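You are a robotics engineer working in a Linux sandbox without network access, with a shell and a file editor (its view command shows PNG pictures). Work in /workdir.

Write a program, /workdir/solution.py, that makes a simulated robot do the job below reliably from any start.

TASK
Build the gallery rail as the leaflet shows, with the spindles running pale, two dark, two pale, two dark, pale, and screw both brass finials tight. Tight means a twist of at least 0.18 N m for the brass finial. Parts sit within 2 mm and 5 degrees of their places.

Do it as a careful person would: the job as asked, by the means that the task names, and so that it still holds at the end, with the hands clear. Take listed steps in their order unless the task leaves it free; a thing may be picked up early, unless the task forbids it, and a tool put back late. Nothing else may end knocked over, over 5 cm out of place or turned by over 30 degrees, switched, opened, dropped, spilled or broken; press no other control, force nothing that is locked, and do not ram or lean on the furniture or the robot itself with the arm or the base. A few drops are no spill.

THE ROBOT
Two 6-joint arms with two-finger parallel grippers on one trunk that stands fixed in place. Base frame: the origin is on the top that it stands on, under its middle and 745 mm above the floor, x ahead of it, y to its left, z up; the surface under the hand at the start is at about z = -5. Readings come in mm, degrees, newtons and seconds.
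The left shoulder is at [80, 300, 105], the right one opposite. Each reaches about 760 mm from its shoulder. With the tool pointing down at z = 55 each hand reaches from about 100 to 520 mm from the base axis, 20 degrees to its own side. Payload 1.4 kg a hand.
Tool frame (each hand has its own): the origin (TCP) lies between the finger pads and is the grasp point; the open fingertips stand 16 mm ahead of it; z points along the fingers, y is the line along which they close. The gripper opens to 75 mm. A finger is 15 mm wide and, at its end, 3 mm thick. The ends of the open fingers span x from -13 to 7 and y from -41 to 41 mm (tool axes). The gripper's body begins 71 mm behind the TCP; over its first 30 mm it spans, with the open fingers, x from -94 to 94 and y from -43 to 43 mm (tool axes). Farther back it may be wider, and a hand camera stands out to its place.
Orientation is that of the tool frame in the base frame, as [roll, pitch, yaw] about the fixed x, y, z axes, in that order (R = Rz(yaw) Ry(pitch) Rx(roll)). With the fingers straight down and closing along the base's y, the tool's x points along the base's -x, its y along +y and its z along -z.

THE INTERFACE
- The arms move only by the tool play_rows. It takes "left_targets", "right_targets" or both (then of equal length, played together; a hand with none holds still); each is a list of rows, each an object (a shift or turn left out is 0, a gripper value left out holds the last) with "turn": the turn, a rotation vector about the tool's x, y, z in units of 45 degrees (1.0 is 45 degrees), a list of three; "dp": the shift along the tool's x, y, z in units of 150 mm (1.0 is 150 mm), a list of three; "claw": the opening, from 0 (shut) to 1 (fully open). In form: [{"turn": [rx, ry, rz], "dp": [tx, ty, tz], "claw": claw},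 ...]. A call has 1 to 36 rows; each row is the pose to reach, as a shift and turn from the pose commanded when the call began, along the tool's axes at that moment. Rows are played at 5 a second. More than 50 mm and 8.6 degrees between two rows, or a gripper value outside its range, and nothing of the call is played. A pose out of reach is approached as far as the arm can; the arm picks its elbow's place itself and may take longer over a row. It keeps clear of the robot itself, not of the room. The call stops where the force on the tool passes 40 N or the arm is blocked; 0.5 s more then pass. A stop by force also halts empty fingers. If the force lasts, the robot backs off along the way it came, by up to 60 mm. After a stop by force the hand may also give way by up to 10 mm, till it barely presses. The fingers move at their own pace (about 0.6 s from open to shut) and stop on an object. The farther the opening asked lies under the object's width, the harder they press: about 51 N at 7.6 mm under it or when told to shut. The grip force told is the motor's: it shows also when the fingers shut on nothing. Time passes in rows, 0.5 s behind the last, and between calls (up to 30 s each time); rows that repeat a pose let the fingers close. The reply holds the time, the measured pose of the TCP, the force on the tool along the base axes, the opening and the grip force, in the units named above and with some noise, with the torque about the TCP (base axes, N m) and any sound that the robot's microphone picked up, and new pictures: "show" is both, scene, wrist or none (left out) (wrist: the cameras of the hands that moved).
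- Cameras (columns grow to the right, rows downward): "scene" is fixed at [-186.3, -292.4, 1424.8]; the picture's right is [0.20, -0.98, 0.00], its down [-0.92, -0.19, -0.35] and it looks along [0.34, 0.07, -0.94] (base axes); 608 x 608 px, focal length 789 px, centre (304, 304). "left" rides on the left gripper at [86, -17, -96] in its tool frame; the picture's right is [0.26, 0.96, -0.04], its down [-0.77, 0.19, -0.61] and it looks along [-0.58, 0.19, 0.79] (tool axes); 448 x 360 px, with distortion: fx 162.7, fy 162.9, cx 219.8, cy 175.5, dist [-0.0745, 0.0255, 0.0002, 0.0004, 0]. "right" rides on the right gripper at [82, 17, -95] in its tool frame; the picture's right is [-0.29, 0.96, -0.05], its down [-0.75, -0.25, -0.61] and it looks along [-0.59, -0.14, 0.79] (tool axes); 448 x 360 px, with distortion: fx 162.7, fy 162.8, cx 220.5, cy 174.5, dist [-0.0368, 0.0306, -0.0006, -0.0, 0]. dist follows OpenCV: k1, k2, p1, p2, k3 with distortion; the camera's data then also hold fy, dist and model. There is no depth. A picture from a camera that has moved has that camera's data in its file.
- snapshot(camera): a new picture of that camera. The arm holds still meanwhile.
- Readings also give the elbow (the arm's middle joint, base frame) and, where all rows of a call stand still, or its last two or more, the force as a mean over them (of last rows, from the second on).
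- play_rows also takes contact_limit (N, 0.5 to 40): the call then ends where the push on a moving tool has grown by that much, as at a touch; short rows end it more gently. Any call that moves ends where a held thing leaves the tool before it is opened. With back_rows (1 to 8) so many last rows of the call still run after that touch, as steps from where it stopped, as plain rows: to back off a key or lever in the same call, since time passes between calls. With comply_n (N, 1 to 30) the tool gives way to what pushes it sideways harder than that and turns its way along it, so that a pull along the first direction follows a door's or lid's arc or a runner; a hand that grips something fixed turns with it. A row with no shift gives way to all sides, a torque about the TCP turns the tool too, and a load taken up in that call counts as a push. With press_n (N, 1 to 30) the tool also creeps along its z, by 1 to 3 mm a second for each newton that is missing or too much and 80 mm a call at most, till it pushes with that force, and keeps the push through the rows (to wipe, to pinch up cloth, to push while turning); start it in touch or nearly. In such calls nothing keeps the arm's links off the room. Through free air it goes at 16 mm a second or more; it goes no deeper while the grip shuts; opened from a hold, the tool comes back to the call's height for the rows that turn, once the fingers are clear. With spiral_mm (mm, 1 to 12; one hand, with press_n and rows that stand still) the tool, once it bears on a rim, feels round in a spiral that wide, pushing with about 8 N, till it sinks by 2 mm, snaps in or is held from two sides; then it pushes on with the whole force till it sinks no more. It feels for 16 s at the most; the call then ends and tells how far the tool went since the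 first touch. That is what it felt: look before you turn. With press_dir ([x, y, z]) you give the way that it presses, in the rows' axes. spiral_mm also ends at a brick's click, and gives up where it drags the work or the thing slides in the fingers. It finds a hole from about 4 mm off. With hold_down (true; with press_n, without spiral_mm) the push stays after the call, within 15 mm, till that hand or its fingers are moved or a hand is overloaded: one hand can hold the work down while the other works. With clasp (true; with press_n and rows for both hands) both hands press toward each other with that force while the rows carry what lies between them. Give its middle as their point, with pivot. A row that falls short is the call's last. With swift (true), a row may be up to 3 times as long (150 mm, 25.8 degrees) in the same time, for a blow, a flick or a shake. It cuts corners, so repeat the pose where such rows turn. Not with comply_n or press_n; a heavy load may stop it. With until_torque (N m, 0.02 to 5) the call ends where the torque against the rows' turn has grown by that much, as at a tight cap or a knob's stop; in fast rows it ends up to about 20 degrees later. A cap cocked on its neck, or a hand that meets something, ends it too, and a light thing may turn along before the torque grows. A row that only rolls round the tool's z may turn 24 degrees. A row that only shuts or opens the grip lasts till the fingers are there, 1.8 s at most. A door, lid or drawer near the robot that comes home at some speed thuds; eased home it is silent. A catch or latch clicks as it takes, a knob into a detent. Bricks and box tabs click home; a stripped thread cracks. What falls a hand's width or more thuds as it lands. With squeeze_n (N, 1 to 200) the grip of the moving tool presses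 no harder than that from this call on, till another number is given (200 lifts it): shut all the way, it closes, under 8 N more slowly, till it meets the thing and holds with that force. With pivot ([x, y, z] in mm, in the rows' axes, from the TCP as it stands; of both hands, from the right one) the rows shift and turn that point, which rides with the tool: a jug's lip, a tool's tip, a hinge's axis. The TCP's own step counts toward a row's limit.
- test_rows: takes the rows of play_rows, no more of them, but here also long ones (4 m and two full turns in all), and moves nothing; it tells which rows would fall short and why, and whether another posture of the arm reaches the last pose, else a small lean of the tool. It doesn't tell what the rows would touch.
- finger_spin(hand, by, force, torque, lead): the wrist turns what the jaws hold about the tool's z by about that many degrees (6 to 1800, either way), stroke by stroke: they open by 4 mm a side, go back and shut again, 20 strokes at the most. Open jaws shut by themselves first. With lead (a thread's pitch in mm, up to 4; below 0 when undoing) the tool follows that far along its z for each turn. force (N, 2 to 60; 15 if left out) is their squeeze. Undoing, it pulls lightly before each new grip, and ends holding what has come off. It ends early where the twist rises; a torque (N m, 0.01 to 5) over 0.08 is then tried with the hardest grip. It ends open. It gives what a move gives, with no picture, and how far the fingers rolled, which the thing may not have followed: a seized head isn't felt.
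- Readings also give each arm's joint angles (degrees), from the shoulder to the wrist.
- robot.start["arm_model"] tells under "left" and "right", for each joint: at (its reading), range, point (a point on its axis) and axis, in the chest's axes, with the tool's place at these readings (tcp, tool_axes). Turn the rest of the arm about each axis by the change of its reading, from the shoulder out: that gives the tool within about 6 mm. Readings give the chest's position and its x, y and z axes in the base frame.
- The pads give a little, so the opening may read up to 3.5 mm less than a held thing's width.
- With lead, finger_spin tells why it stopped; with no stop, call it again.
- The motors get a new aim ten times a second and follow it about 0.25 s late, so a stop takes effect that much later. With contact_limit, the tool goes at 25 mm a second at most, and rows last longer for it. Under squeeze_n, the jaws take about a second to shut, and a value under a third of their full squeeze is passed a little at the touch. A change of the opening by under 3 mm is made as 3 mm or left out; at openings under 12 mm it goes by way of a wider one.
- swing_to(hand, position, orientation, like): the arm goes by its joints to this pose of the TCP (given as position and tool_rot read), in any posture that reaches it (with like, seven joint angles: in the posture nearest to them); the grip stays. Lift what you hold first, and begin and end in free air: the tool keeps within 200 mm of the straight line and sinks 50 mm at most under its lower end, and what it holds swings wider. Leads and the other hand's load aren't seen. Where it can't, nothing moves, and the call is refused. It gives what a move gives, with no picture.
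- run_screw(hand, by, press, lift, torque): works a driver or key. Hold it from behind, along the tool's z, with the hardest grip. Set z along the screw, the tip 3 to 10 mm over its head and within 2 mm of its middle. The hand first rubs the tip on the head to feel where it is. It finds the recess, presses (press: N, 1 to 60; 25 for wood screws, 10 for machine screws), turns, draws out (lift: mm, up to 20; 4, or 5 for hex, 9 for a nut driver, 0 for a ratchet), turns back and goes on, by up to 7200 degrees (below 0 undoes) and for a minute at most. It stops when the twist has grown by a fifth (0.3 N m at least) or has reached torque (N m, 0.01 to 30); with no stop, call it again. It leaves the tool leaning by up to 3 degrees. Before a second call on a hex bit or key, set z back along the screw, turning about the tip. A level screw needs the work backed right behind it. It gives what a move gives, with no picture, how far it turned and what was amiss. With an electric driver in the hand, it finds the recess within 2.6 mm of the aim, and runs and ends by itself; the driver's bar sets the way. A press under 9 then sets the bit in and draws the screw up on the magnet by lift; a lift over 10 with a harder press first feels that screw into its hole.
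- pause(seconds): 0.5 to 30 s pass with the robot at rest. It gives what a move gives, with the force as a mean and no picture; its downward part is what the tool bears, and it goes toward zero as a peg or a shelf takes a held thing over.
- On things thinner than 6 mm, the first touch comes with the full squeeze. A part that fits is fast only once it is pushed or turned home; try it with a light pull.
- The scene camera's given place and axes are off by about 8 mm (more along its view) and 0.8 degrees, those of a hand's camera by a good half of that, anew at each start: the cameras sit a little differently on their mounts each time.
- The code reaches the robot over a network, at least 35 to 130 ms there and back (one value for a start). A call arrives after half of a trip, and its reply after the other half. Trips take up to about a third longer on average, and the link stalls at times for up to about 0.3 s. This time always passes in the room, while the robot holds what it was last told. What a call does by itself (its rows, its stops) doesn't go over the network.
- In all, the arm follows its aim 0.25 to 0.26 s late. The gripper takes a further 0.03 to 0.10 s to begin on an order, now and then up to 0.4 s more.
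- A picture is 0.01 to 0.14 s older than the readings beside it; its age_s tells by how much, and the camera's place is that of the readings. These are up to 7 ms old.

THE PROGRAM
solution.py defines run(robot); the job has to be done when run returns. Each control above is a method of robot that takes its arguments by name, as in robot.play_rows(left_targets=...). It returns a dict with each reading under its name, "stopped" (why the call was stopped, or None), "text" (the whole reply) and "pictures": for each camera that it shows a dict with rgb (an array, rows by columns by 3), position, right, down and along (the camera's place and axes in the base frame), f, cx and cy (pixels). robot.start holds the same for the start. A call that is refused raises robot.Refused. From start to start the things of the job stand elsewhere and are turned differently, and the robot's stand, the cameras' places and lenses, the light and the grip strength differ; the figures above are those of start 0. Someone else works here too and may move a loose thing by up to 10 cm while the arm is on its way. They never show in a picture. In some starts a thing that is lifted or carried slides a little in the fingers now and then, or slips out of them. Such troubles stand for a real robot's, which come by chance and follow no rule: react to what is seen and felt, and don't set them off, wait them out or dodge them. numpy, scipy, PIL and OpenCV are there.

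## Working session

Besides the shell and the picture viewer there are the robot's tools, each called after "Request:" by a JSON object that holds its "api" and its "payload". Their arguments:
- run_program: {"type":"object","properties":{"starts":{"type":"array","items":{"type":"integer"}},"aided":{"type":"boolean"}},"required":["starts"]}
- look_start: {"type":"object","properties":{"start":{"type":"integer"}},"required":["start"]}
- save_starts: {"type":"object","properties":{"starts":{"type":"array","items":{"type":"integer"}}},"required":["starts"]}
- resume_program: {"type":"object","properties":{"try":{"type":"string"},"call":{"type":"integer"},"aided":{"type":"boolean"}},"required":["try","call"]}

Start 0 reads:
clock: 0.0
left_position: [396.0, 297.0, 109.9]
left_tool_rot: [-179.9, -1.7, -179.9]
left_contact_force: [-0.5, 0.4, -0.5]
left_torque: [0.0, 0.02, -0.02]
left_gripper_width: 74.9
left_grasp_force: 0.0
left_joint angles: [0.4, 25.8, 0.0, 76.6, 79.3, 89.9, 0.5]
left_elbow: [195.1, 299.1, 343.1]
right_position: [396.7, -296.3, 117.9]
right_tool_rot: [179.7, -2.3, -180.0]
right_contact_force: [-0.2, 0.5, -0.5]
right_torque: [0.02, 0.01, 0.02]
right_gripper_width: 74.9
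right_grasp_force: 0.1
right_joint angles: [0.4, 26.7, 0.0, 73.6, 82.0, 89.7, 0.4]
right_elbow: [197.9, -298.9, 341.1]
chest position: [0.1, -0.1, 105.2]
chest axes: [[1.0, 0.0, 0.0], [0.0, 1.0, 0.0], [0.0, 0.0, 1.0]]
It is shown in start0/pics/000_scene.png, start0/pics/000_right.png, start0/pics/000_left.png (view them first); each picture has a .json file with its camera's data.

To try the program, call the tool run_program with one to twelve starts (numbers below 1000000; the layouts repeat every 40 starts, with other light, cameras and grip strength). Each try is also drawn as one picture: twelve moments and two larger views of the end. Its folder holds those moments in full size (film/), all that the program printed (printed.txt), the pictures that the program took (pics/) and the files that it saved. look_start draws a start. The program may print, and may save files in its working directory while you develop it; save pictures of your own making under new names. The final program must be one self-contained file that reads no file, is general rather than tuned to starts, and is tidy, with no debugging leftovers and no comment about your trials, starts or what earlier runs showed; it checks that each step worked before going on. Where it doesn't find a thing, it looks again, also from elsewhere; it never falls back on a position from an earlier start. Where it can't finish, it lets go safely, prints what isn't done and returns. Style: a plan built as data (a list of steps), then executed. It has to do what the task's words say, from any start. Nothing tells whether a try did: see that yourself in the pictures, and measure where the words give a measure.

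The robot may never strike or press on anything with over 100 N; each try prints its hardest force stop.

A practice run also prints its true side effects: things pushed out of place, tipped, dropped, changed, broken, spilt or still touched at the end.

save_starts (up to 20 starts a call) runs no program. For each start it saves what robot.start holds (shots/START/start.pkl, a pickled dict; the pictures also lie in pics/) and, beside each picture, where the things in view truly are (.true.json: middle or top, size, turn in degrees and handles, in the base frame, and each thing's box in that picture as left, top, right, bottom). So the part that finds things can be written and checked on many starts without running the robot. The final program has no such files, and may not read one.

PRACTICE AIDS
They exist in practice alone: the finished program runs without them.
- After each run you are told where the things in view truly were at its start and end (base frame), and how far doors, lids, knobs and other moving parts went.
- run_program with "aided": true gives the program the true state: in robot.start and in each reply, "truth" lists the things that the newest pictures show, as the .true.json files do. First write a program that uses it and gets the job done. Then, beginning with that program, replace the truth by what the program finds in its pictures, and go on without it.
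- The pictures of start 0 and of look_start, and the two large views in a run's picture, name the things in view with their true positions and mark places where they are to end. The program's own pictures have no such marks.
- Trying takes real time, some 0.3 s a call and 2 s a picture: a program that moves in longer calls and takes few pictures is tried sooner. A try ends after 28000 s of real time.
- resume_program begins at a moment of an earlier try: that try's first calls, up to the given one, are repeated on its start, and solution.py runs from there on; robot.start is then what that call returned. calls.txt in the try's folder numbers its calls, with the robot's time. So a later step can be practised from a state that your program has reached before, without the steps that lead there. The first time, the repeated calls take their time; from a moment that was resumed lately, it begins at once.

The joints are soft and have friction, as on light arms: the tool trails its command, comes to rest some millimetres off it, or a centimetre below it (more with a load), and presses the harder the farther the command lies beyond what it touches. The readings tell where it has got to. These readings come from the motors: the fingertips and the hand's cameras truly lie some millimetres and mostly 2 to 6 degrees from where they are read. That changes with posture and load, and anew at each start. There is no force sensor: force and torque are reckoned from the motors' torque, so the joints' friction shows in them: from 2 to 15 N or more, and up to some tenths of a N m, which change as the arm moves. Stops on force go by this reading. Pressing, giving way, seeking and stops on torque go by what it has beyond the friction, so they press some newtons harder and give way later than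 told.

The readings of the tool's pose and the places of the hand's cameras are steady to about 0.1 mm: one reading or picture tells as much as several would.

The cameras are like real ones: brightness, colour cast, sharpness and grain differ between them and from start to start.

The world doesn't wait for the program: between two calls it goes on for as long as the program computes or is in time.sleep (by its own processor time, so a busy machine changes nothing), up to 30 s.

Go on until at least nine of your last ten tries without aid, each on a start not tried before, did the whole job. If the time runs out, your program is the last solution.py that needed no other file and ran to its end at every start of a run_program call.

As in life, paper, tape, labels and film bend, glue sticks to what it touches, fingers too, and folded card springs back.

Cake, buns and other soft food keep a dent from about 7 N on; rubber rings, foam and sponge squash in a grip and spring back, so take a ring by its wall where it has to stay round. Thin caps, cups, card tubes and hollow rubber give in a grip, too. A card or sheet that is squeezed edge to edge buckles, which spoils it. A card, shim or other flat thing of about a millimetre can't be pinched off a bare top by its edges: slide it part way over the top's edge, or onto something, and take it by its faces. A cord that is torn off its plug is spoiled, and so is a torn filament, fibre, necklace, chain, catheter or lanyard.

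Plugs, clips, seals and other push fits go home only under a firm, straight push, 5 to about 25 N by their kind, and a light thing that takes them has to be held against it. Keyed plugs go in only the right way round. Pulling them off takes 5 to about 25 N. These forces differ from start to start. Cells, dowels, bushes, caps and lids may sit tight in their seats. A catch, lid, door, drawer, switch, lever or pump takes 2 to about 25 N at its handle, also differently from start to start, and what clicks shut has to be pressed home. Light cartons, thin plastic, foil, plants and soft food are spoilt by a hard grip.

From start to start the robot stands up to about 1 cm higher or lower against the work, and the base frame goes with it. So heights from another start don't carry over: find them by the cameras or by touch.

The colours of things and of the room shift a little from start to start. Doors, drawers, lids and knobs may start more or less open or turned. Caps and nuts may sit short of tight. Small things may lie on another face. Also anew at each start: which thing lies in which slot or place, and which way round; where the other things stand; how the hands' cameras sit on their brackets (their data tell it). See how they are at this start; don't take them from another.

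```bash
cd /workdir; ls -laR . | head -50; for f in start0/pics/*.json; do echo $f; cat $f; echo; done; nproc; free -g; python3 -c "import cv2, scipy, numpy; print(cv2.__version__, scipy.__version__, numpy.__version__)"
```

```text
.:
total 16
drwxr-xr-x  4 agent agent 4096 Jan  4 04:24 .
drwxr-xr-x 22 root  root  4096 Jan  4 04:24 ..
drwxr-xr-x  2 agent agent 4096 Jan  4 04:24 pics
drwxr-xr-x  3 agent agent 4096 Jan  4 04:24 start0

./pics:
total 8
drwxr-xr-x 2 agent agent 4096 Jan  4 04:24 .
drwxr-xr-x 4 agent agent 4096 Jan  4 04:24 ..

./start0:
total 12
drwxr-xr-x 3 agent agent 4096 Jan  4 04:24 .
drwxr-xr-x 4 agent agent 4096 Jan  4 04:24 ..
drwxr-xr-x 2 agent agent 4096 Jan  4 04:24 pics

./start0/pics:
total 912
drwxr-xr-x 2 agent agent   4096 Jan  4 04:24 .
drwxr-xr-x 3 agent agent   4096 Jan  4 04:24 ..
-rw-r--r-- 1 agent agent    273 Jan  1  1970 000_left.json
-rw-r--r-- 1 agent agent 188622 Jan  1  1970 000_left.png
-rw-r--r-- 1 agent agent    272 Jan  1  1970 000_right.json
-rw-r--r-- 1 agent agent 211770 Jan  1  1970 000_right.png
-rw-r--r-- 1 agent agent    198 Jan  1  1970 000_scene.json
-rw-r--r-- 1 agent agent 504003 Jan  1  1970 000_scene.png
start0/pics/000_left.json
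{"position": [311.6, 279.8, 209.4], "right": [-0.2618, 0.9642, 0.0432], "down": [0.7884, 0.1879, 0.5858], "along": [0.5566, 0.1874, -0.8093], "f": 162.7, "cx": 219.8, "cy": 175.5, "fy": 162.9, "dist": [-0.0745, 0.0255, 0.0002, 0.0004, 0], "model": "radial", "age_s": 0.042}
start0/pics/000_right.json
{"position": [318.9, -279.9, 216.4], "right": [0.2893, 0.9564, 0.04], "down": [0.7742, -0.2583, 0.5777], "along": [0.5629, -0.1362, -0.8152], "f": 162.7, "cx": 220.5, "cy": 174.5, "fy": 162.8, "dist": [-0.0368, 0.0306, -0.0006, -0.0, 0], "model": "radial", "age_s": 0.055}
start0/pics/000_scene.json
{"position": [-186.3, -292.4, 1424.8], "right": [0.2047, -0.9788, 0.0], "down": [-0.9168, -0.1918, -0.3503], "along": [0.3429, 0.0717, -0.9366], "f": 788.8, "cx": 304.0, "cy": 304.0, "age_s": 0.077}
2
               total        used        free      shared  buff/cache   available
Mem:               3           0           3           0           0           3
Swap:              0           0           0
4.12.0 1.16.1 2.3.5
```

View /workdir/start0/pics/000_scene.png

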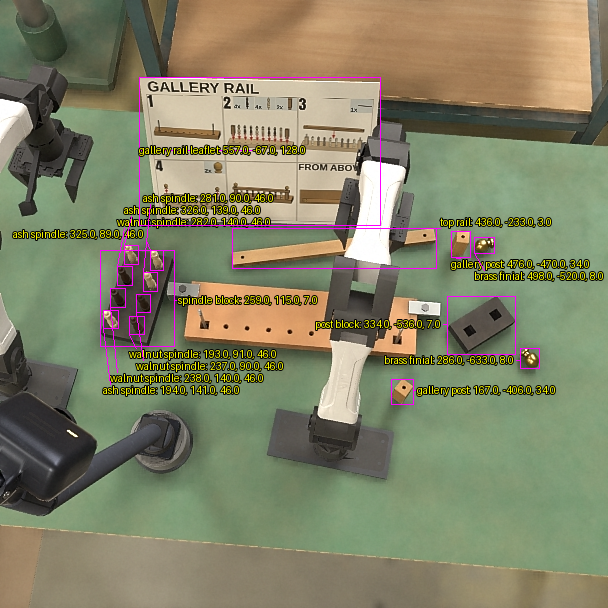

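View /workdir/start0/pics/000_left.png

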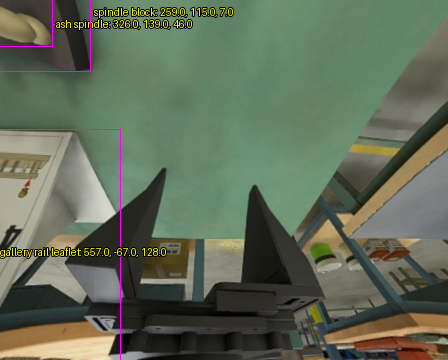

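View /workdir/start0/pics/000_right.png

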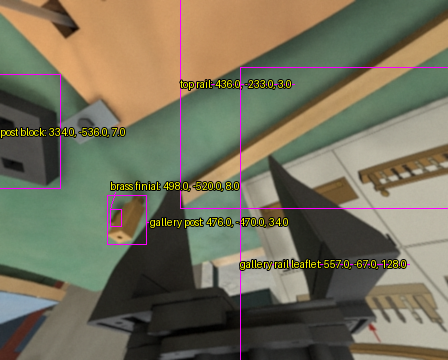

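Request:
{"api": "save_starts", "payload": {"starts": [0,1,2,3,4,5,6,7,8,9,10,11,12,13,14,15,16,17,18,19]}}

```text
shots/0: start.pkl, pics/000_scene.true.json, pics/000_right.true.json, pics/000_left.true.json
shots/1: start.pkl, pics/000_scene.true.json, pics/000_right.true.json, pics/000_left.true.json
shots/2: start.pkl, pics/000_scene.true.json, pics/000_right.true.json, pics/000_left.true.json
shots/3: start.pkl, pics/000_scene.true.json, pics/000_right.true.json, pics/000_left.true.json
shots/4: start.pkl, pics/000_scene.true.json, pics/000_right.true.json, pics/000_left.true.json
shots/5: start.pkl, pics/000_scene.true.json, pics/000_right.true.json, pics/000_left.true.json
shots/6: start.pkl, pics/000_scene.true.json, pics/000_right.true.json, pics/000_left.true.json
shots/7: start.pkl, pics/000_scene.true.json, pics/000_right.true.json, pics/000_left.true.json
shots/8: start.pkl, pics/000_scene.true.json, pics/000_right.true.json, pics/000_left.true.json
shots/9: start.pkl, pics/000_scene.true.json, pics/000_right.true.json, pics/000_left.true.json
shots/10: start.pkl, pics/000_scene.true.json, pics/000_right.true.json, pics/000_left.true.json
shots/11: start.pkl, pics/000_scene.true.json, pics/000_right.true.json, pics/000_left.true.json
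shots/12: start.pkl, pics/000_scene.true.json, pics/000_right.true.json, pics/000_left.true.json
shots/13: start.pkl, pics/000_scene.true.json, pics/000_right.true.json, pics/000_left.true.json
shots/14: start.pkl, pics/000_scene.true.json, pics/000_right.true.json, pics/000_left.true.json
shots/15: start.pkl, pics/000_scene.true.json, pics/000_right.true.json, pics/000_left.true.json
shots/16: start.pkl, pics/000_scene.true.json, pics/000_right.true.json, pics/000_left.true.json
shots/17: start.pkl, pics/000_scene.true.json, pics/000_right.true.json, pics/000_left.true.json
shots/18: start.pkl, pics/000_scene.true.json, pics/000_right.true.json, pics/000_left.true.json
shots/19: start.pkl, pics/000_scene.true.json, pics/000_right.true.json, pics/000_left.true.json
```

```bash
cd /workdir; ls shots/0 shots/0/pics; python3 -c "
import json,pickle
d=json.load(open('shots/0/pics/000_scene.true.json'))
print(type(d))
for t in (d if isinstance(d,list) else d.items()): print(t)
s=pickle.load(open('shots/0/start.pkl','rb'))
for k,v in s.items():
    if k=='pictures':
        for c,p in v.items(): print(c,{a:(b if a!='rgb' else b.shape) for a,b in p.items()})
    else: print(k,v)
"
```

```text
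shots/0:
pics
start.pkl

shots/0/pics:
000_left.json
000_left.png
000_left.true.json
000_right.json
000_right.png
000_right.true.json
000_scene.json
000_scene.png
000_scene.true.json
<class 'dict'>
('time_s', 0.0)
('things', [{'name': 'ash spindle', 'centre': [325.0, 89.0, 46.0], 'size': [16.0, 16.0, 83.0], 'yaw': 29.0, 'tilt': 0, 'foot_top_z': [4.0, 87.0], 'box': [150, 250, 163, 270]}, {'name': 'walnut spindle', 'centre': [282.0, 140.0, 46.0], 'size': [16.0, 16.0, 83.0], 'yaw': -35.0, 'tilt': 0, 'foot_top_z': [4.0, 87.0], 'box': [117, 266, 132, 285]}, {'name': 'walnut spindle', 'centre': [193.0, 91.0, 46.0], 'size': [16.0, 16.0, 83.0], 'yaw': 50.0, 'tilt': 0, 'foot_top_z': [4.0, 87.0], 'box': [129, 316, 144, 334]}, {'name': 'ash spindle', 'centre': [326.0, 139.0, 46.0], 'size': [16.0, 16.0, 83.0], 'yaw': -65.0, 'tilt': 0, 'foot_top_z': [4.0, 87.0], 'box': [124, 245, 138, 264]}, {'name': 'ash spindle', 'centre': [281.0, 90.0, 46.0], 'size': [16.0, 16.0, 83.0], 'yaw': 143.0, 'tilt': 0, 'foot_top_z': [4.0, 87.0], 'box': [143, 272, 157, 291]}, {'name': 'walnut spindle', 'centre': [237.0, 90.0, 46.0], 'size': [16.0, 16.0, 83.0], 'yaw': 32.0, 'tilt': 0, 'foot_top_z': [4.0, 87.0], 'box': [136, 294, 150, 312]}, {'name': 'walnut spindle', 'centre': [238.0, 140.0, 46.0], 'size': [16.0, 16.0, 83.0], 'yaw': 115.0, 'tilt': 0, 'foot_top_z': [4.0, 87.0], 'box': [110, 288, 125, 307]}, {'name': 'ash spindle', 'centre': [194.0, 141.0, 46.0], 'size': [16.0, 16.0, 83.0], 'yaw': 158.0, 'tilt': 0, 'foot_top_z': [4.0, 87.0], 'box': [103, 310, 118, 328]}, {'name': 'gallery post', 'centre': [167.0, -406.0, 34.0], 'size': [24.0, 24.0, 77.0], 'yaw': -26.0, 'tilt': 0, 'foot_top_z': [-5.0, 72.0], 'box': [391, 379, 413, 404]}, {'name': 'gallery post', 'centre': [476.0, -470.0, 34.0], 'size': [24.0,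 24.0, 77.0], 'yaw': -87.0, 'tilt': 0, 'foot_top_z': [-5.0, 72.0], 'box': [451, 231, 470, 257]}, {'name': 'top rail', 'centre': [436.0, -233.0, 3.0], 'size': [400.0, 26.0, 16.0], 'yaw': 109.0, 'tilt': 0, 'foot_top_z': [-5.0, 11.0], 'box': [232, 228, 436, 268]}, {'name': 'brass finial', 'centre': [286.0, -633.0, 8.0], 'size': [26.0, 26.0, 34.0], 'yaw': 48.0, 'tilt': 90, 'foot_top_z': [-5.0, 21.0], 'box': [520, 348, 539, 368]}, {'name': 'brass finial', 'centre': [498.0, -520.0, 8.0], 'size': [26.0, 26.0, 34.0], 'yaw': -61.0, 'tilt': 90, 'foot_top_z': [-5.0, 21.0], 'box': [474, 237, 494, 253]}, {'name': 'spindle block', 'centre': [259.0, 115.0, 7.0], 'size': [90.0, 176.0, 24.0], 'yaw': -91.0, 'tilt': 0, 'foot_top_z': [-5.0, 19.0], 'box': [100, 250, 174, 346]}, {'name': 'post block', 'centre': [334.0, -536.0, 7.0], 'size': [110.0, 60.0, 24.0], 'yaw': -47.0, 'tilt': 0, 'foot_top_z': [-5.0, 19.0], 'box': [447, 296, 515, 354]}, {'name': 'gallery rail leaflet', 'centre': [557.0, -67.0, 128.0], 'size': [420.0, 193.0, 265.0], 'yaw': -80.0, 'tilt': 0, 'foot_top_z': [-5.0, 261.0], 'box': [139, 77, 380, 225]}])
stopped None
text clock: 0.0
left_position: [396.0, 297.0, 109.9]
left_tool_rot: [-179.9, -1.7, -179.9]
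left_contact_force: [-0.5, 0.4, -0.5]
left_torque: [0.0, 0.02, -0.02]
left_gripper_width: 74.9
left_grasp_force: 0.0
left_joint angles: [0.4, 25.8, 0.0, 76.6, 79.3, 89.9, 0.5]
left_elbow: [195.1, 299.1, 343.1]
right_position: [396.7, -296.3, 117.9]
right_tool_rot: [179.7, -2.3, -180.0]
right_contact_force: [-0.2, 0.5, -0.5]
right_torque: [0.02, 0.01, 0.02]
right_gripper_width: 74.9
right_grasp_force: 0.1
right_joint angles: [0.4, 26.7, 0.0, 73.6, 82.0, 89.7, 0.4]
right_elbow: [197.9, -298.9, 341.1]
chest position: [0.1, -0.1, 105.2]
chest axes: [[1.0, 0.0, 0.0], [0.0, 1.0, 0.0], [0.0, 0.0, 1.0]]
clock 0.0
left_position [396.0, 297.0, 109.9]
left_tool_rot [-179.9, -1.7, -179.9]
left_contact_force [-0.5, 0.4, -0.5]
left_torque [0.0, 0.02, -0.02]
left_gripper_width 74.9
left_grasp_force 0.0
left_joint angles [0.4, 25.8, 0.0, 76.6, 79.3, 89.9, 0.5]
left_elbow [195.1, 299.1, 343.1]
right_position [396.7, -296.3, 117.9]
right_tool_rot [179.7, -2.3, -180.0]
right_contact_force [-0.2, 0.5, -0.5]
right_torque [0.02, 0.01, 0.02]
right_gripper_width 74.9
right_grasp_force 0.1
right_joint angles [0.4, 26.7, 0.0, 73.6, 82.0, 89.7, 0.4]
right_elbow [197.9, -298.9, 341.1]
chest position [0.1, -0.1, 105.2]
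chest axes [[1.0, 0.0, 0.0], [0.0, 1.0, 0.0], [0.0, 0.0, 1.0]]
scene {'position': array([-186.3, -292.4, 1424.8]), 'right': array([ 0.2047, -0.9788,  0.    ]), 'down': array([-0.9168, -0.1918, -0.3503]), 'along': array([ 0.3429,  0.0717, -0.9366]), 'f': 788.8, 'cx': 304.0, 'cy': 304.0, 'age_s': 0.077, 'rgb': (608, 608, 3)}
right {'position': array([ 318.9, -279.9,  216.4]), 'right': array([0.2893, 0.9564, 0.04  ]), 'down': array([ 0.7742, -0.2583,  0.5777]), 'along': array([ 0.5629, -0.1362, -0.8152]), 'f': 162.7, 'cx': 220.5, 'cy': 174.5, 'fy': 162.8, 'dist': array([-0.0368,  0.0306, -0.0006, -0.    ,  0.    ]), 'model': 'radial', 'age_s': 0.055, 'rgb': (360, 448, 3)}
left {'position': array([311.6, 279.8, 209.4]), 'right': array([-0.2618,  0.9642,  0.0432]), 'down': array([0.7884, 0.1879, 0.5858]), 'along': array([ 0.5566,  0.1874, -0.8093]), 'f': 162.7, 'cx': 219.8, 'cy': 175.5, 'fy': 162.9, 'dist': array([-0.0745,  0.0255,  0.0002,  0.0004,  0.    ]), 'model': 'radial', 'age_s': 0.042, 'rgb': (360, 448, 3)}
arm_model {'left': {'at': [0.4, 25.83, 0.0, 76.56, 79.33, 89.87, 0.5], 'range': [[-148.0, 173.0], [-88.0, 118.0], [0.0, 0.0], [2.0, 175.0], [-88.0, 88.0], [2.0, 178.0], [-118.0, 118.0]], 'point': [[60.0, 300.0, -40.9], [80.0, 299.8, 0.0], [80.0, 299.8, 0.0], [195.0, 299.0, 237.7], [447.2, 297.3, 243.7], [484.4, 297.0, 168.5], [443.9, 297.2, 134.4]], 'axis': [[0.0, 0.0, -1.0], [0.007, 1.0, 0.0], [0.0, 0.0, 0.0], [0.007, 1.0, 0.0], [0.007, 1.0, 0.0], [0.9995, -0.007, -0.03], [0.03, 0.0021, 0.9995]], 'slides': [False, False, False, False, False, False, False], 'tcp': [396.0, 296.9, 4.8], 'tool_axes': [[-0.9996, -0.0018, 0.03], [-0.0019, 1.0, -0.002], [-0.03, -0.0021, -0.9995]]}, 'right': {'at': [0.41, 26.66, 0.0, 73.63, 81.97, 89.69, 0.41], 'range': [[-148.0, 173.0],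 [-88.0, 118.0], [0.0, 0.0], [2.0, 175.0], [-88.0, 88.0], [2.0, 178.0], [-118.0, 118.0]], 'point': [[60.0, -300.0, -40.9], [80.0, -299.8, 0.0], [80.0, -299.8, 0.0], [198.5, -299.0, 236.0], [450.2, -297.2, 251.2], [486.8, -297.0, 175.7], [445.9, -297.1, 142.0]], 'axis': [[0.0, 0.0, 1.0], [-0.0071, 1.0, 0.0], [0.0, 0.0, 0.0], [-0.0071, 1.0, 0.0], [-0.0071, 1.0, 0.0], [-0.9992, -0.0071, 0.0395], [-0.0396, 0.0051, -0.9992]], 'slides': [False, False, False, False, False, False, False], 'tcp': [396.8, -296.4, 12.9], 'tool_axes': [[-0.9992, 0.0, 0.0396], [0.0002, 1.0, 0.0051], [-0.0396, 0.0051, -0.9992]]}}
```

```bash
cd /workdir; mkdir -p v; python3 -c "
from PIL import Image
im=Image.open('shots/0/pics/000_scene.png')
im.crop((90,60,570,420)).resize((1440,1080),Image.LANCZOS).save('v/a.png')
"
```

```text
(no output)
```

View /workdir/v/a.png

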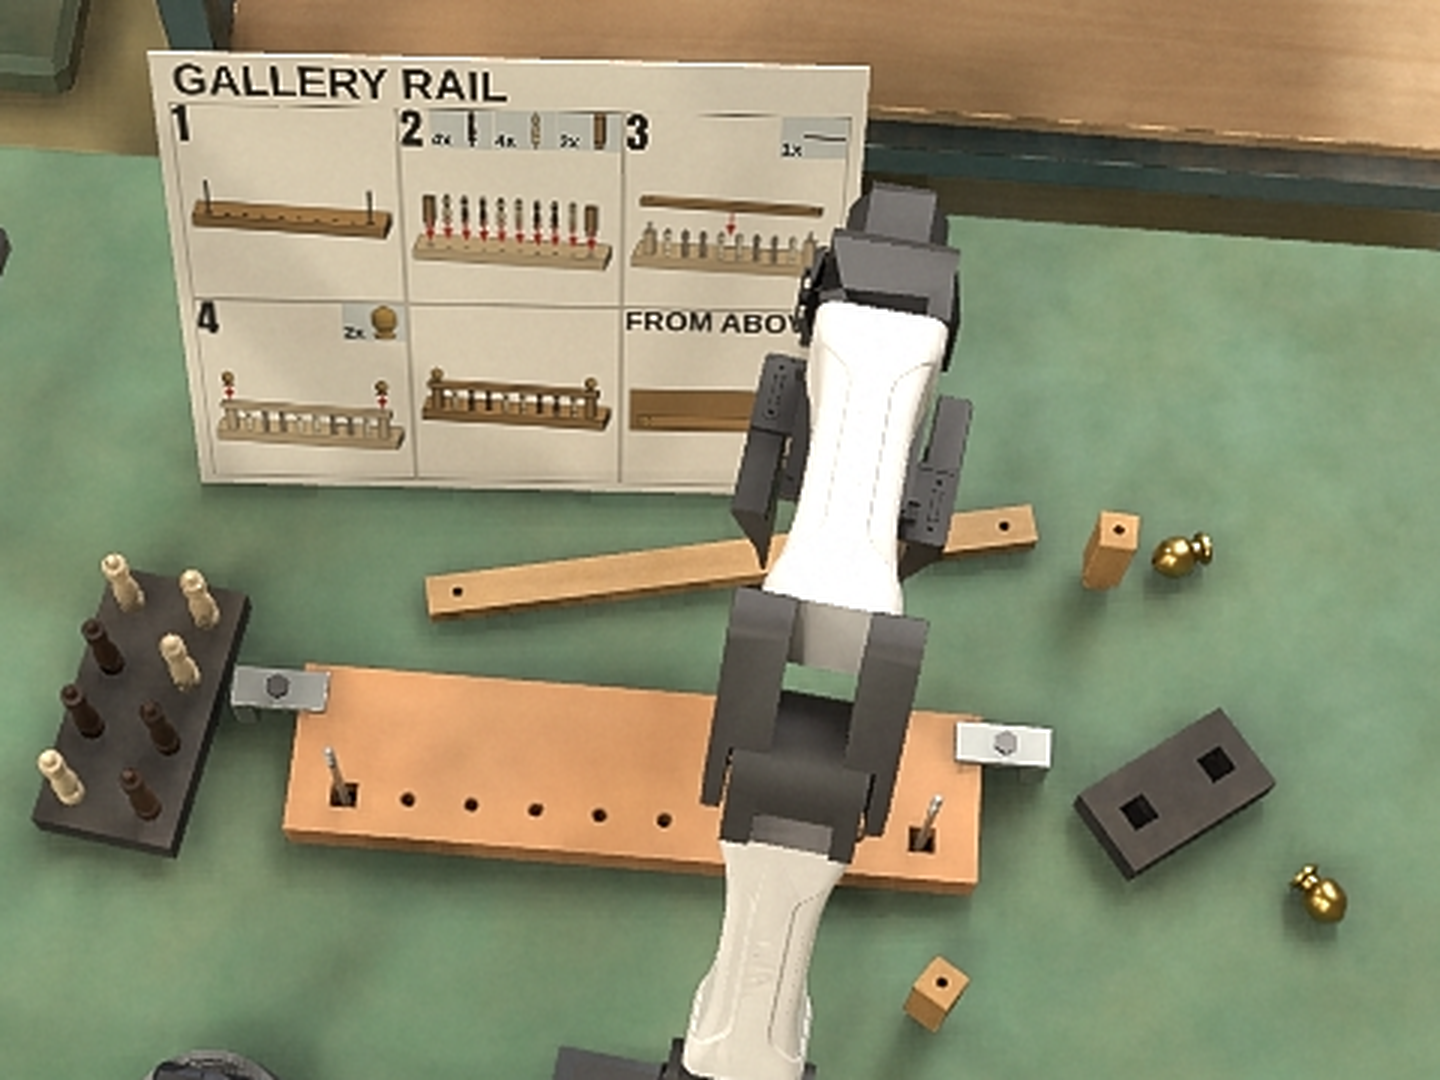

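```bash
cd /workdir; python3 -c "
from PIL import Image
for k in range(0,20,10):
  W=Image.new('RGB',(608*3,430*4))
  for i in range(10):
    im=Image.open(f'shots/{k+i}/pics/000_scene.png').crop((0,50,608,480))
    W.paste(im,((i%3)*608,(i//3)*430))
  W.save(f'v/m{k}.png')
import json
for s in range(20):
  d=json.load(open(f'shots/{s}/pics/000_scene.true.json'))
  print(s, json.load(open(f'shots/{s}/pics/000_scene.json'))['position'])
  for t in d['things']:
    if 'spindle' in t['name'] and 'block' not in t['name']: continue
    print('   ',t['name'],t['centre'],t['size'],t['yaw'],t['tilt'],t['foot_top_z'])
"
```

```text
0 [-186.3, -292.4, 1424.8]
    gallery post [167.0, -406.0, 34.0] [24.0, 24.0, 77.0] -26.0 0 [-5.0, 72.0]
    gallery post [476.0, -470.0, 34.0] [24.0, 24.0, 77.0] -87.0 0 [-5.0, 72.0]
    top rail [436.0, -233.0, 3.0] [400.0, 26.0, 16.0] 109.0 0 [-5.0, 11.0]
    brass finial [286.0, -633.0, 8.0] [26.0, 26.0, 34.0] 48.0 90 [-5.0, 21.0]
    brass finial [498.0, -520.0, 8.0] [26.0, 26.0, 34.0] -61.0 90 [-5.0, 21.0]
    spindle block [259.0, 115.0, 7.0] [90.0, 176.0, 24.0] -91.0 0 [-5.0, 19.0]
    post block [334.0, -536.0, 7.0] [110.0, 60.0, 24.0] -47.0 0 [-5.0, 19.0]
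    gallery rail leaflet [557.0, -67.0, 128.0] [420.0, 193.0, 265.0] -80.0 0 [-5.0, 261.0]
1 [-97.9, 142.7, 1065.4]
    gallery post [414.0, -493.0, 36.0] [24.0, 24.0, 77.0] 42.0 0 [-2.0, 75.0]
    gallery post [129.0, -190.0, 36.0] [24.0, 24.0, 77.0] -157.0 0 [-2.0, 75.0]
    top rail [339.0, -232.0, 6.0] [400.0, 26.0, 16.0] -107.0 0 [-2.0, 14.0]
    brass finial [166.0, -475.0, 11.0] [26.0, 26.0, 34.0] 1.0 90 [-2.0, 24.0]
    gallery rail leaflet [521.0, -192.0, 131.0] [420.0, 193.0, 265.0] -104.0 0 [-2.0, 263.0]
    spindle block [399.0, 128.0, 10.0] [90.0, 176.0, 24.0] -135.0 0 [-2.0, 22.0]
    post block [290.0, -543.0, 10.0] [110.0, 60.0, 24.0] -104.0 0 [-2.0, 22.0]
2 [133.6, -583.0, 1171.0]
    gallery post [361.0, -380.0, 30.0] [24.0, 24.0, 77.0] -122.0 0 [-8.0, 69.0]
    gallery post [413.0, -548.0, 30.0] [24.0, 24.0, 77.0] 166.0 0 [-8.0, 69.0]
    top rail [458.0, -97.0, 0.0] [400.0, 26.0, 16.0] -42.0 0 [-8.0, 8.0]
    brass finial [696.0, -602.0, 5.0] [26.0, 26.0, 34.0] 174.0 90 [-8.0, 18.0]
    brass finial [494.0, -411.0, 5.0] [26.0, 26.0, 34.0] -43.0 90 [-8.0, 18.0]
    post block [676.0, -402.0, 4.0] [110.0, 60.0, 24.0] -107.0 0 [-8.0, 16.0]
    gallery rail leaflet [580.0, -19.0, 124.0] [420.0, 193.0, 265.0] -46.0 0 [-8.0, 257.0]
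    spindle block [179.0, -15.0, 4.0] [90.0, 176.0, 24.0] -60.0 0 [-8.0, 16.0]
3 [197.8, -675.4, 1514.9]
    gallery post [583.0, -653.0, 37.0] [24.0, 24.0, 77.0] -81.0 0 [-1.0, 76.0]
    gallery post [469.0, -619.0, 37.0] [24.0, 24.0, 77.0] 15.0 0 [-1.0, 76.0]
    top rail [546.0, -179.0, 7.0] [400.0, 26.0, 16.0] -55.0 0 [-1.0, 15.0]
    brass finial [330.0, -303.0, 12.0] [26.0, 26.0, 34.0] -89.0 90 [-1.0, 25.0]
    brass finial [334.0, -536.0, 12.0] [26.0, 26.0, 34.0] 144.0 90 [-1.0, 25.0]
    gallery rail leaflet [687.0, -112.0, 131.0] [420.0, 193.0, 265.0] -52.0 0 [-1.0, 264.0]
    spindle block [212.0, -4.0, 11.0] [90.0, 176.0, 24.0] -47.0 0 [-1.0, 23.0]
    post block [725.0, -465.0, 29.0] [110.0, 60.0, 24.0] -108.0 90 [-1.0, 59.0]
4 [-318.5, -1293.2, 1228.7]
    gallery post [286.0, -288.0, 37.0] [24.0, 24.0, 77.0] 89.0 0 [-1.0, 76.0]
    gallery post [363.0, -390.0, 37.0] [24.0, 24.0, 77.0] 143.0 0 [-1.0, 76.0]
    top rail [435.0, -8.0, 7.0] [400.0, 26.0, 16.0] 112.0 0 [-1.0, 15.0]
    brass finial [477.0, -471.0, 12.0] [26.0, 26.0, 34.0] -58.0 90 [-1.0, 25.0]
    brass finial [587.0, -260.0, 12.0] [26.0, 26.0, 34.0] -80.0 90 [-1.0, 25.0]
    post block [396.0, -307.0, 11.0] [110.0, 60.0, 24.0] -26.0 0 [-1.0, 23.0]
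    spindle block [280.0, 375.0, 11.0] [90.0, 176.0, 24.0] -36.0 0 [-1.0, 23.0]
5 [-526.6, -986.8, 1492.1]
    gallery post [90.0, -469.0, 38.0] [24.0, 24.0, 77.0] -150.0 0 [0.0, 77.0]
    top rail [440.0, -186.0, 8.0] [400.0, 26.0, 16.0] -98.0 0 [0.0, 16.0]
    brass finial [147.0, -612.0, 13.0] [26.0, 26.0, 34.0] -128.0 90 [0.0, 26.0]
    brass finial [201.0, -350.0, 13.0] [26.0, 26.0, 34.0] -170.0 90 [0.0, 26.0]
    spindle block [370.0, 115.0, 12.0] [90.0, 176.0, 24.0] -111.0 0 [0.0, 24.0]
    gallery rail leaflet [595.0, -203.0, 132.0] [420.0, 193.0, 265.0] -91.0 0 [0.0, 265.0]
    post block [249.0, -639.0, 12.0] [110.0, 60.0, 24.0] -126.0 0 [0.0, 24.0]
6 [161.2, -391.1, 1033.4]
    gallery post [207.0, -174.0, 34.0] [24.0, 24.0, 77.0] 62.0 0 [-4.0, 73.0]
    gallery post [321.0, -448.0, 34.0] [24.0, 24.0, 77.0] -53.0 0 [-4.0, 73.0]
    top rail [500.0, -170.0, 4.0] [400.0, 26.0, 16.0] -76.0 0 [-4.0, 12.0]
    brass finial [265.0, -370.0, 9.0] [26.0, 26.0, 34.0] 141.0 90 [-4.0, 22.0]
    spindle block [423.0, 216.0, 8.0] [90.0, 176.0, 24.0] -81.0 0 [-4.0, 20.0]
    post block [425.0, -477.0, 8.0] [110.0, 60.0, 24.0] 70.0 180 [-4.0, 20.0]
    gallery rail leaflet [667.0, -151.0, 128.0] [420.0, 193.0, 265.0] -83.0 0 [-4.0, 261.0]
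7 [-817.4, -1322.1, 621.1]
    gallery post [460.0, -487.0, 8.0] [24.0, 24.0, 77.0] 128.0 90 [-4.0, 20.0]
    gallery post [231.0, -380.0, 34.0] [24.0, 24.0, 77.0] -146.0 0 [-4.0, 73.0]
    top rail [473.0, -124.0, 4.0] [400.0, 26.0, 16.0] -95.0 0 [-4.0, 12.0]
    brass finial [109.0, -465.0, 9.0] [26.0, 26.0, 34.0] 120.0 90 [-4.0, 22.0]
    brass finial [216.0, -243.0, 9.0] [26.0, 26.0, 34.0] -53.0 90 [-4.0, 22.0]
    spindle block [427.0, 233.0, 8.0] [90.0, 176.0, 24.0] -96.0 0 [-4.0, 20.0]
    post block [374.0, -439.0, 8.0] [110.0, 60.0, 24.0] -101.0 0 [-4.0, 20.0]
    gallery rail leaflet [622.0, -212.0, 128.0] [420.0, 193.0, 265.0] -95.0 0 [-4.0, 261.0]
8 [68.9, 214.0, 1127.5]
    gallery post [262.0, 118.0, 29.0] [24.0, 24.0, 77.0] -65.0 0 [-10.0, 67.0]
    gallery post [124.0, -2.0, 29.0] [24.0, 24.0, 77.0] -33.0 0 [-10.0, 67.0]
    top rail [494.0, 156.0, -2.0] [400.0, 26.0, 16.0] -102.0 0 [-10.0, 6.0]
    brass finial [454.0, -81.0, 3.0] [26.0, 26.0, 34.0] 157.0 90 [-10.0, 16.0]
    brass finial [505.0, -118.0, 3.0] [26.0, 26.0, 34.0] -98.0 90 [-10.0, 16.0]
    post block [350.0, -160.0, 20.0] [110.0, 60.0, 24.0] -151.0 90 [-10.0, 50.0]
    spindle block [352.0, 529.0, 2.0] [90.0, 176.0, 24.0] -98.0 0 [-10.0, 14.0]
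9 [92.8, -257.2, 1072.2]
    gallery post [278.0, -424.0, 33.0] [24.0, 24.0, 77.0] -60.0 0 [-5.0, 72.0]
    gallery post [432.0, -207.0, 33.0] [24.0, 24.0, 77.0] -142.0 0 [-5.0, 72.0]
    top rail [214.0, -57.0, 3.0] [400.0, 26.0, 16.0] 88.0 0 [-5.0, 11.0]
    brass finial [295.0, -523.0, 8.0] [26.0, 26.0, 34.0] -8.0 90 [-5.0, 21.0]
    brass finial [282.0, -363.0, 8.0] [26.0, 26.0, 34.0] -25.0 90 [-5.0, 21.0]
    spindle block [350.0, 277.0, 7.0] [90.0, 176.0, 24.0] -83.0 0 [-5.0, 19.0]
    post block [488.0, -451.0, 7.0] [110.0, 60.0, 24.0] -35.0 0 [-5.0, 19.0]
    gallery rail leaflet [605.0, 42.0, 127.0] [420.0, 193.0, 265.0] -86.0 0 [-5.0, 260.0]
10 [-224.0, 236.1, 951.3]
    gallery post [432.0, -655.0, 33.0] [24.0, 24.0, 77.0] 53.0 0 [-6.0, 71.0]
    gallery post [417.0, -558.0, 33.0] [24.0, 24.0, 77.0] 86.0 0 [-6.0, 71.0]
    top rail [487.0, -247.0, 2.0] [400.0, 26.0, 16.0] -71.0 0 [-6.0, 10.0]
    brass finial [482.0, -675.0, 7.0] [26.0, 26.0, 34.0] -3.0 90 [-6.0, 20.0]
    brass finial [264.0, -435.0, 7.0] [26.0, 26.0, 34.0] 59.0 90 [-6.0, 20.0]
    spindle block [197.0, 123.0, 6.0] [90.0, 176.0, 24.0] -84.0 0 [-6.0, 18.0]
    post block [478.0, -510.0, 6.0] [110.0, 60.0, 24.0] -32.0 0 [-6.0, 18.0]
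11 [-54.7, -755.5, 1005.0]
    gallery post [296.0, -84.0, 38.0] [24.0, 24.0, 77.0] -88.0 0 [-1.0, 76.0]
    gallery post [359.0, -245.0, 38.0] [24.0, 24.0, 77.0] -139.0 0 [-1.0, 76.0]
    top rail [444.0, 56.0, 7.0] [400.0, 26.0, 16.0] -82.0 0 [-1.0, 15.0]
    brass finial [593.0, -135.0, 12.0] [26.0, 26.0, 34.0] 156.0 90 [-1.0, 25.0]
    spindle block [325.0, 368.0, 11.0] [90.0, 176.0, 24.0] -123.0 0 [-1.0, 23.0]
    post block [500.0, -310.0, 11.0] [110.0, 60.0, 24.0] -117.0 0 [-1.0, 23.0]
    gallery rail leaflet [597.0, 117.0, 132.0] [420.0, 193.0, 265.0] -82.0 0 [-1.0, 264.0]
12 [-264.1, 353.8, 869.8]
    gallery post [182.0, -288.0, 38.0] [24.0, 24.0, 77.0] 48.0 0 [-1.0, 76.0]
    gallery post [239.0, -700.0, 38.0] [24.0, 24.0, 77.0] 79.0 0 [-1.0, 76.0]
    top rail [410.0, -172.0, 7.0] [400.0, 26.0, 16.0] 88.0 0 [-1.0, 15.0]
    brass finial [253.0, -489.0, 12.0] [26.0, 26.0, 34.0] -19.0 90 [-1.0, 25.0]
    brass finial [124.0, -605.0, 12.0] [26.0, 26.0, 34.0] -148.0 90 [-1.0, 25.0]
    gallery rail leaflet [553.0, -305.0, 132.0] [420.0, 193.0, 265.0] -88.0 0 [-1.0, 265.0]
    spindle block [311.0, 97.0, 11.0] [90.0, 176.0, 24.0] -86.0 0 [-1.0, 23.0]
    post block [395.0, -587.0, 29.0] [110.0, 60.0, 24.0] -82.0 90 [-1.0, 59.0]
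13 [-74.4, -474.1, 1400.1]
    gallery post [545.0, -394.0, 31.0] [24.0, 24.0, 77.0] -92.0 0 [-7.0, 70.0]
    gallery post [329.0, -520.0, 31.0] [24.0, 24.0, 77.0] 0.0 0 [-7.0, 70.0]
    top rail [518.0, -163.0, 1.0] [400.0, 26.0, 16.0] -81.0 0 [-7.0, 9.0]
    brass finial [628.0, -430.0, 6.0] [26.0, 26.0, 34.0] 157.0 90 [-7.0, 19.0]
    brass finial [359.0, -341.0, 6.0] [26.0, 26.0, 34.0] -9.0 90 [-7.0, 19.0]
    spindle block [236.0, 150.0, 5.0] [90.0, 176.0, 24.0] -79.0 0 [-7.0, 17.0]
    post block [524.0, -529.0, 5.0] [110.0, 60.0, 24.0] -103.0 0 [-7.0, 17.0]
    gallery rail leaflet [680.0, -153.0, 126.0] [420.0, 193.0, 265.0] -83.0 0 [-7.0, 258.0]
14 [-1163.2, -1081.8, 1419.3]
    gallery post [255.0, 187.0, 35.0] [24.0, 24.0, 77.0] -113.0 0 [-4.0, 73.0]
    gallery post [502.0, 24.0, 35.0] [24.0, 24.0, 77.0] 168.0 0 [-4.0, 73.0]
    top rail [458.0, 292.0, 4.0] [400.0, 26.0, 16.0] -86.0 0 [-4.0, 12.0]
    brass finial [177.0, 287.0, 9.0] [26.0, 26.0, 34.0] 28.0 90 [-4.0, 22.0]
    brass finial [146.0, 152.0, 9.0] [26.0, 26.0, 34.0] 44.0 90 [-4.0, 22.0]
    gallery rail leaflet [610.0, 262.0, 129.0] [420.0, 193.0, 265.0] -93.0 0 [-4.0, 262.0]
    post block [435.0, -85.0, 8.0] [110.0, 60.0, 24.0] -90.0 0 [-4.0, 20.0]
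    spindle block [264.0, 580.0, 8.0] [90.0, 176.0, 24.0] -96.0 0 [-4.0, 20.0]
15 [-3.2, -212.5, 1044.3]
    gallery post [403.0, 106.0, 30.0] [24.0, 24.0, 77.0] 106.0 0 [-9.0, 68.0]
    gallery post [554.0, -343.0, 30.0] [24.0, 24.0, 77.0] -139.0 0 [-9.0, 68.0]
    top rail [211.0, -174.0, -1.0] [400.0, 26.0, 16.0] -66.0 0 [-9.0, 7.0]
    brass finial [486.0, -192.0, 4.0] [26.0, 26.0, 34.0] 87.0 90 [-9.0, 17.0]
    brass finial [339.0, -350.0, 4.0] [26.0, 26.0, 34.0] 62.0 90 [-9.0, 17.0]
    post block [442.0, -369.0, 3.0] [110.0, 60.0, 24.0] -106.0 0 [-9.0, 15.0]
    spindle block [308.0, 341.0, 3.0] [90.0, 176.0, 24.0] -63.0 0 [-9.0, 15.0]
    gallery rail leaflet [583.0, 52.0, 124.0] [420.0, 193.0, 265.0] -79.0 0 [-9.0, 257.0]
16 [0.7, -346.3, 1100.7]
    gallery post [534.0, -490.0, 33.0] [24.0, 24.0, 77.0] -156.0 0 [-6.0, 71.0]
    gallery post [365.0, -592.0, 33.0] [24.0, 24.0, 77.0] 0.0 0 [-6.0, 71.0]
    top rail [463.0, -260.0, 2.0] [400.0, 26.0, 16.0] -92.0 0 [-6.0, 10.0]
    brass finial [290.0, -263.0, 7.0] [26.0, 26.0, 34.0] -96.0 90 [-6.0, 20.0]
    brass finial [341.0, -536.0, 7.0] [26.0, 26.0, 34.0] 46.0 90 [-6.0, 20.0]
    gallery rail leaflet [617.0, -230.0, 127.0] [420.0, 193.0, 265.0] -86.0 0 [-6.0, 259.0]
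    spindle block [193.0, 67.0, 6.0] [90.0, 176.0, 24.0] -108.0 0 [-6.0, 18.0]
    post block [515.0, -597.0, 6.0] [110.0, 60.0, 24.0] -76.0 0 [-6.0, 18.0]
17 [-200.4, 739.9, 824.3]
    gallery post [294.0, -266.0, 34.0] [24.0, 24.0, 77.0] 21.0 0 [-5.0, 72.0]
    gallery post [380.0, -247.0, 34.0] [24.0, 24.0, 77.0] 112.0 0 [-5.0, 72.0]
    top rail [401.0, 187.0, 3.0] [400.0, 26.0, 16.0] -84.0 0 [-5.0, 11.0]
    brass finial [339.0, -142.0, 8.0] [26.0, 26.0, 34.0] -147.0 90 [-5.0, 21.0]
    brass finial [166.0, -13.0, 8.0] [26.0, 26.0, 34.0] -71.0 90 [-5.0, 21.0]
    gallery rail leaflet [556.0, 361.0, 128.0] [420.0, 193.0, 265.0] -87.0 0 [-5.0, 261.0]
    post block [472.0, -89.0, 7.0] [110.0, 60.0, 24.0] -124.0 0 [-5.0, 19.0]
    spindle block [185.0, 549.0, 7.0] [90.0, 176.0, 24.0] -58.0 0 [-5.0, 19.0]
18 [-7.1, -606.6, 1277.5]
    gallery post [381.0, -288.0, 37.0] [24.0, 24.0, 77.0] 174.0 0 [-2.0, 75.0]
    gallery post [469.0, -108.0, 37.0] [24.0, 24.0, 77.0] 179.0 0 [-2.0, 75.0]
    top rail [174.0, -38.0, 6.0] [400.0, 26.0, 16.0] 115.0 0 [-2.0, 14.0]
    brass finial [507.0, 5.0, 11.0] [26.0, 26.0, 34.0] 117.0 90 [-2.0, 24.0]
    brass finial [421.0, -312.0, 11.0] [26.0, 26.0, 34.0] -68.0 90 [-2.0, 24.0]
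    post block [454.0, -209.0, 10.0] [110.0, 60.0, 24.0] -102.0 180 [-2.0, 22.0]
    spindle block [273.0, 487.0, 10.0] [90.0, 176.0, 24.0] -79.0 0 [-2.0, 22.0]
19 [42.6, -234.6, 1093.2]
    gallery post [352.0, -486.0, 35.0] [24.0, 24.0, 77.0] 168.0 0 [-3.0, 74.0]
    gallery post [229.0, -446.0, 35.0] [24.0, 24.0, 77.0] 24.0 0 [-3.0, 74.0]
    top rail [235.0, -178.0, 5.0] [400.0, 26.0, 16.0] 82.0 0 [-3.0, 13.0]
    brass finial [457.0, -268.0, 10.0] [26.0, 26.0, 34.0] 24.0 90 [-3.0, 23.0]
    brass finial [464.0, -377.0, 10.0] [26.0, 26.0, 34.0] 78.0 90 [-3.0, 23.0]
    spindle block [327.0, 218.0, 9.0] [90.0, 176.0, 24.0] -73.0 0 [-3.0, 21.0]
    post block [439.0, -512.0, 9.0] [110.0, 60.0, 24.0] -72.0 0 [-3.0, 21.0]
    gallery rail leaflet [630.0, 6.0, 129.0] [420.0, 193.0, 265.0] -79.0 0 [-3.0, 262.0]
```

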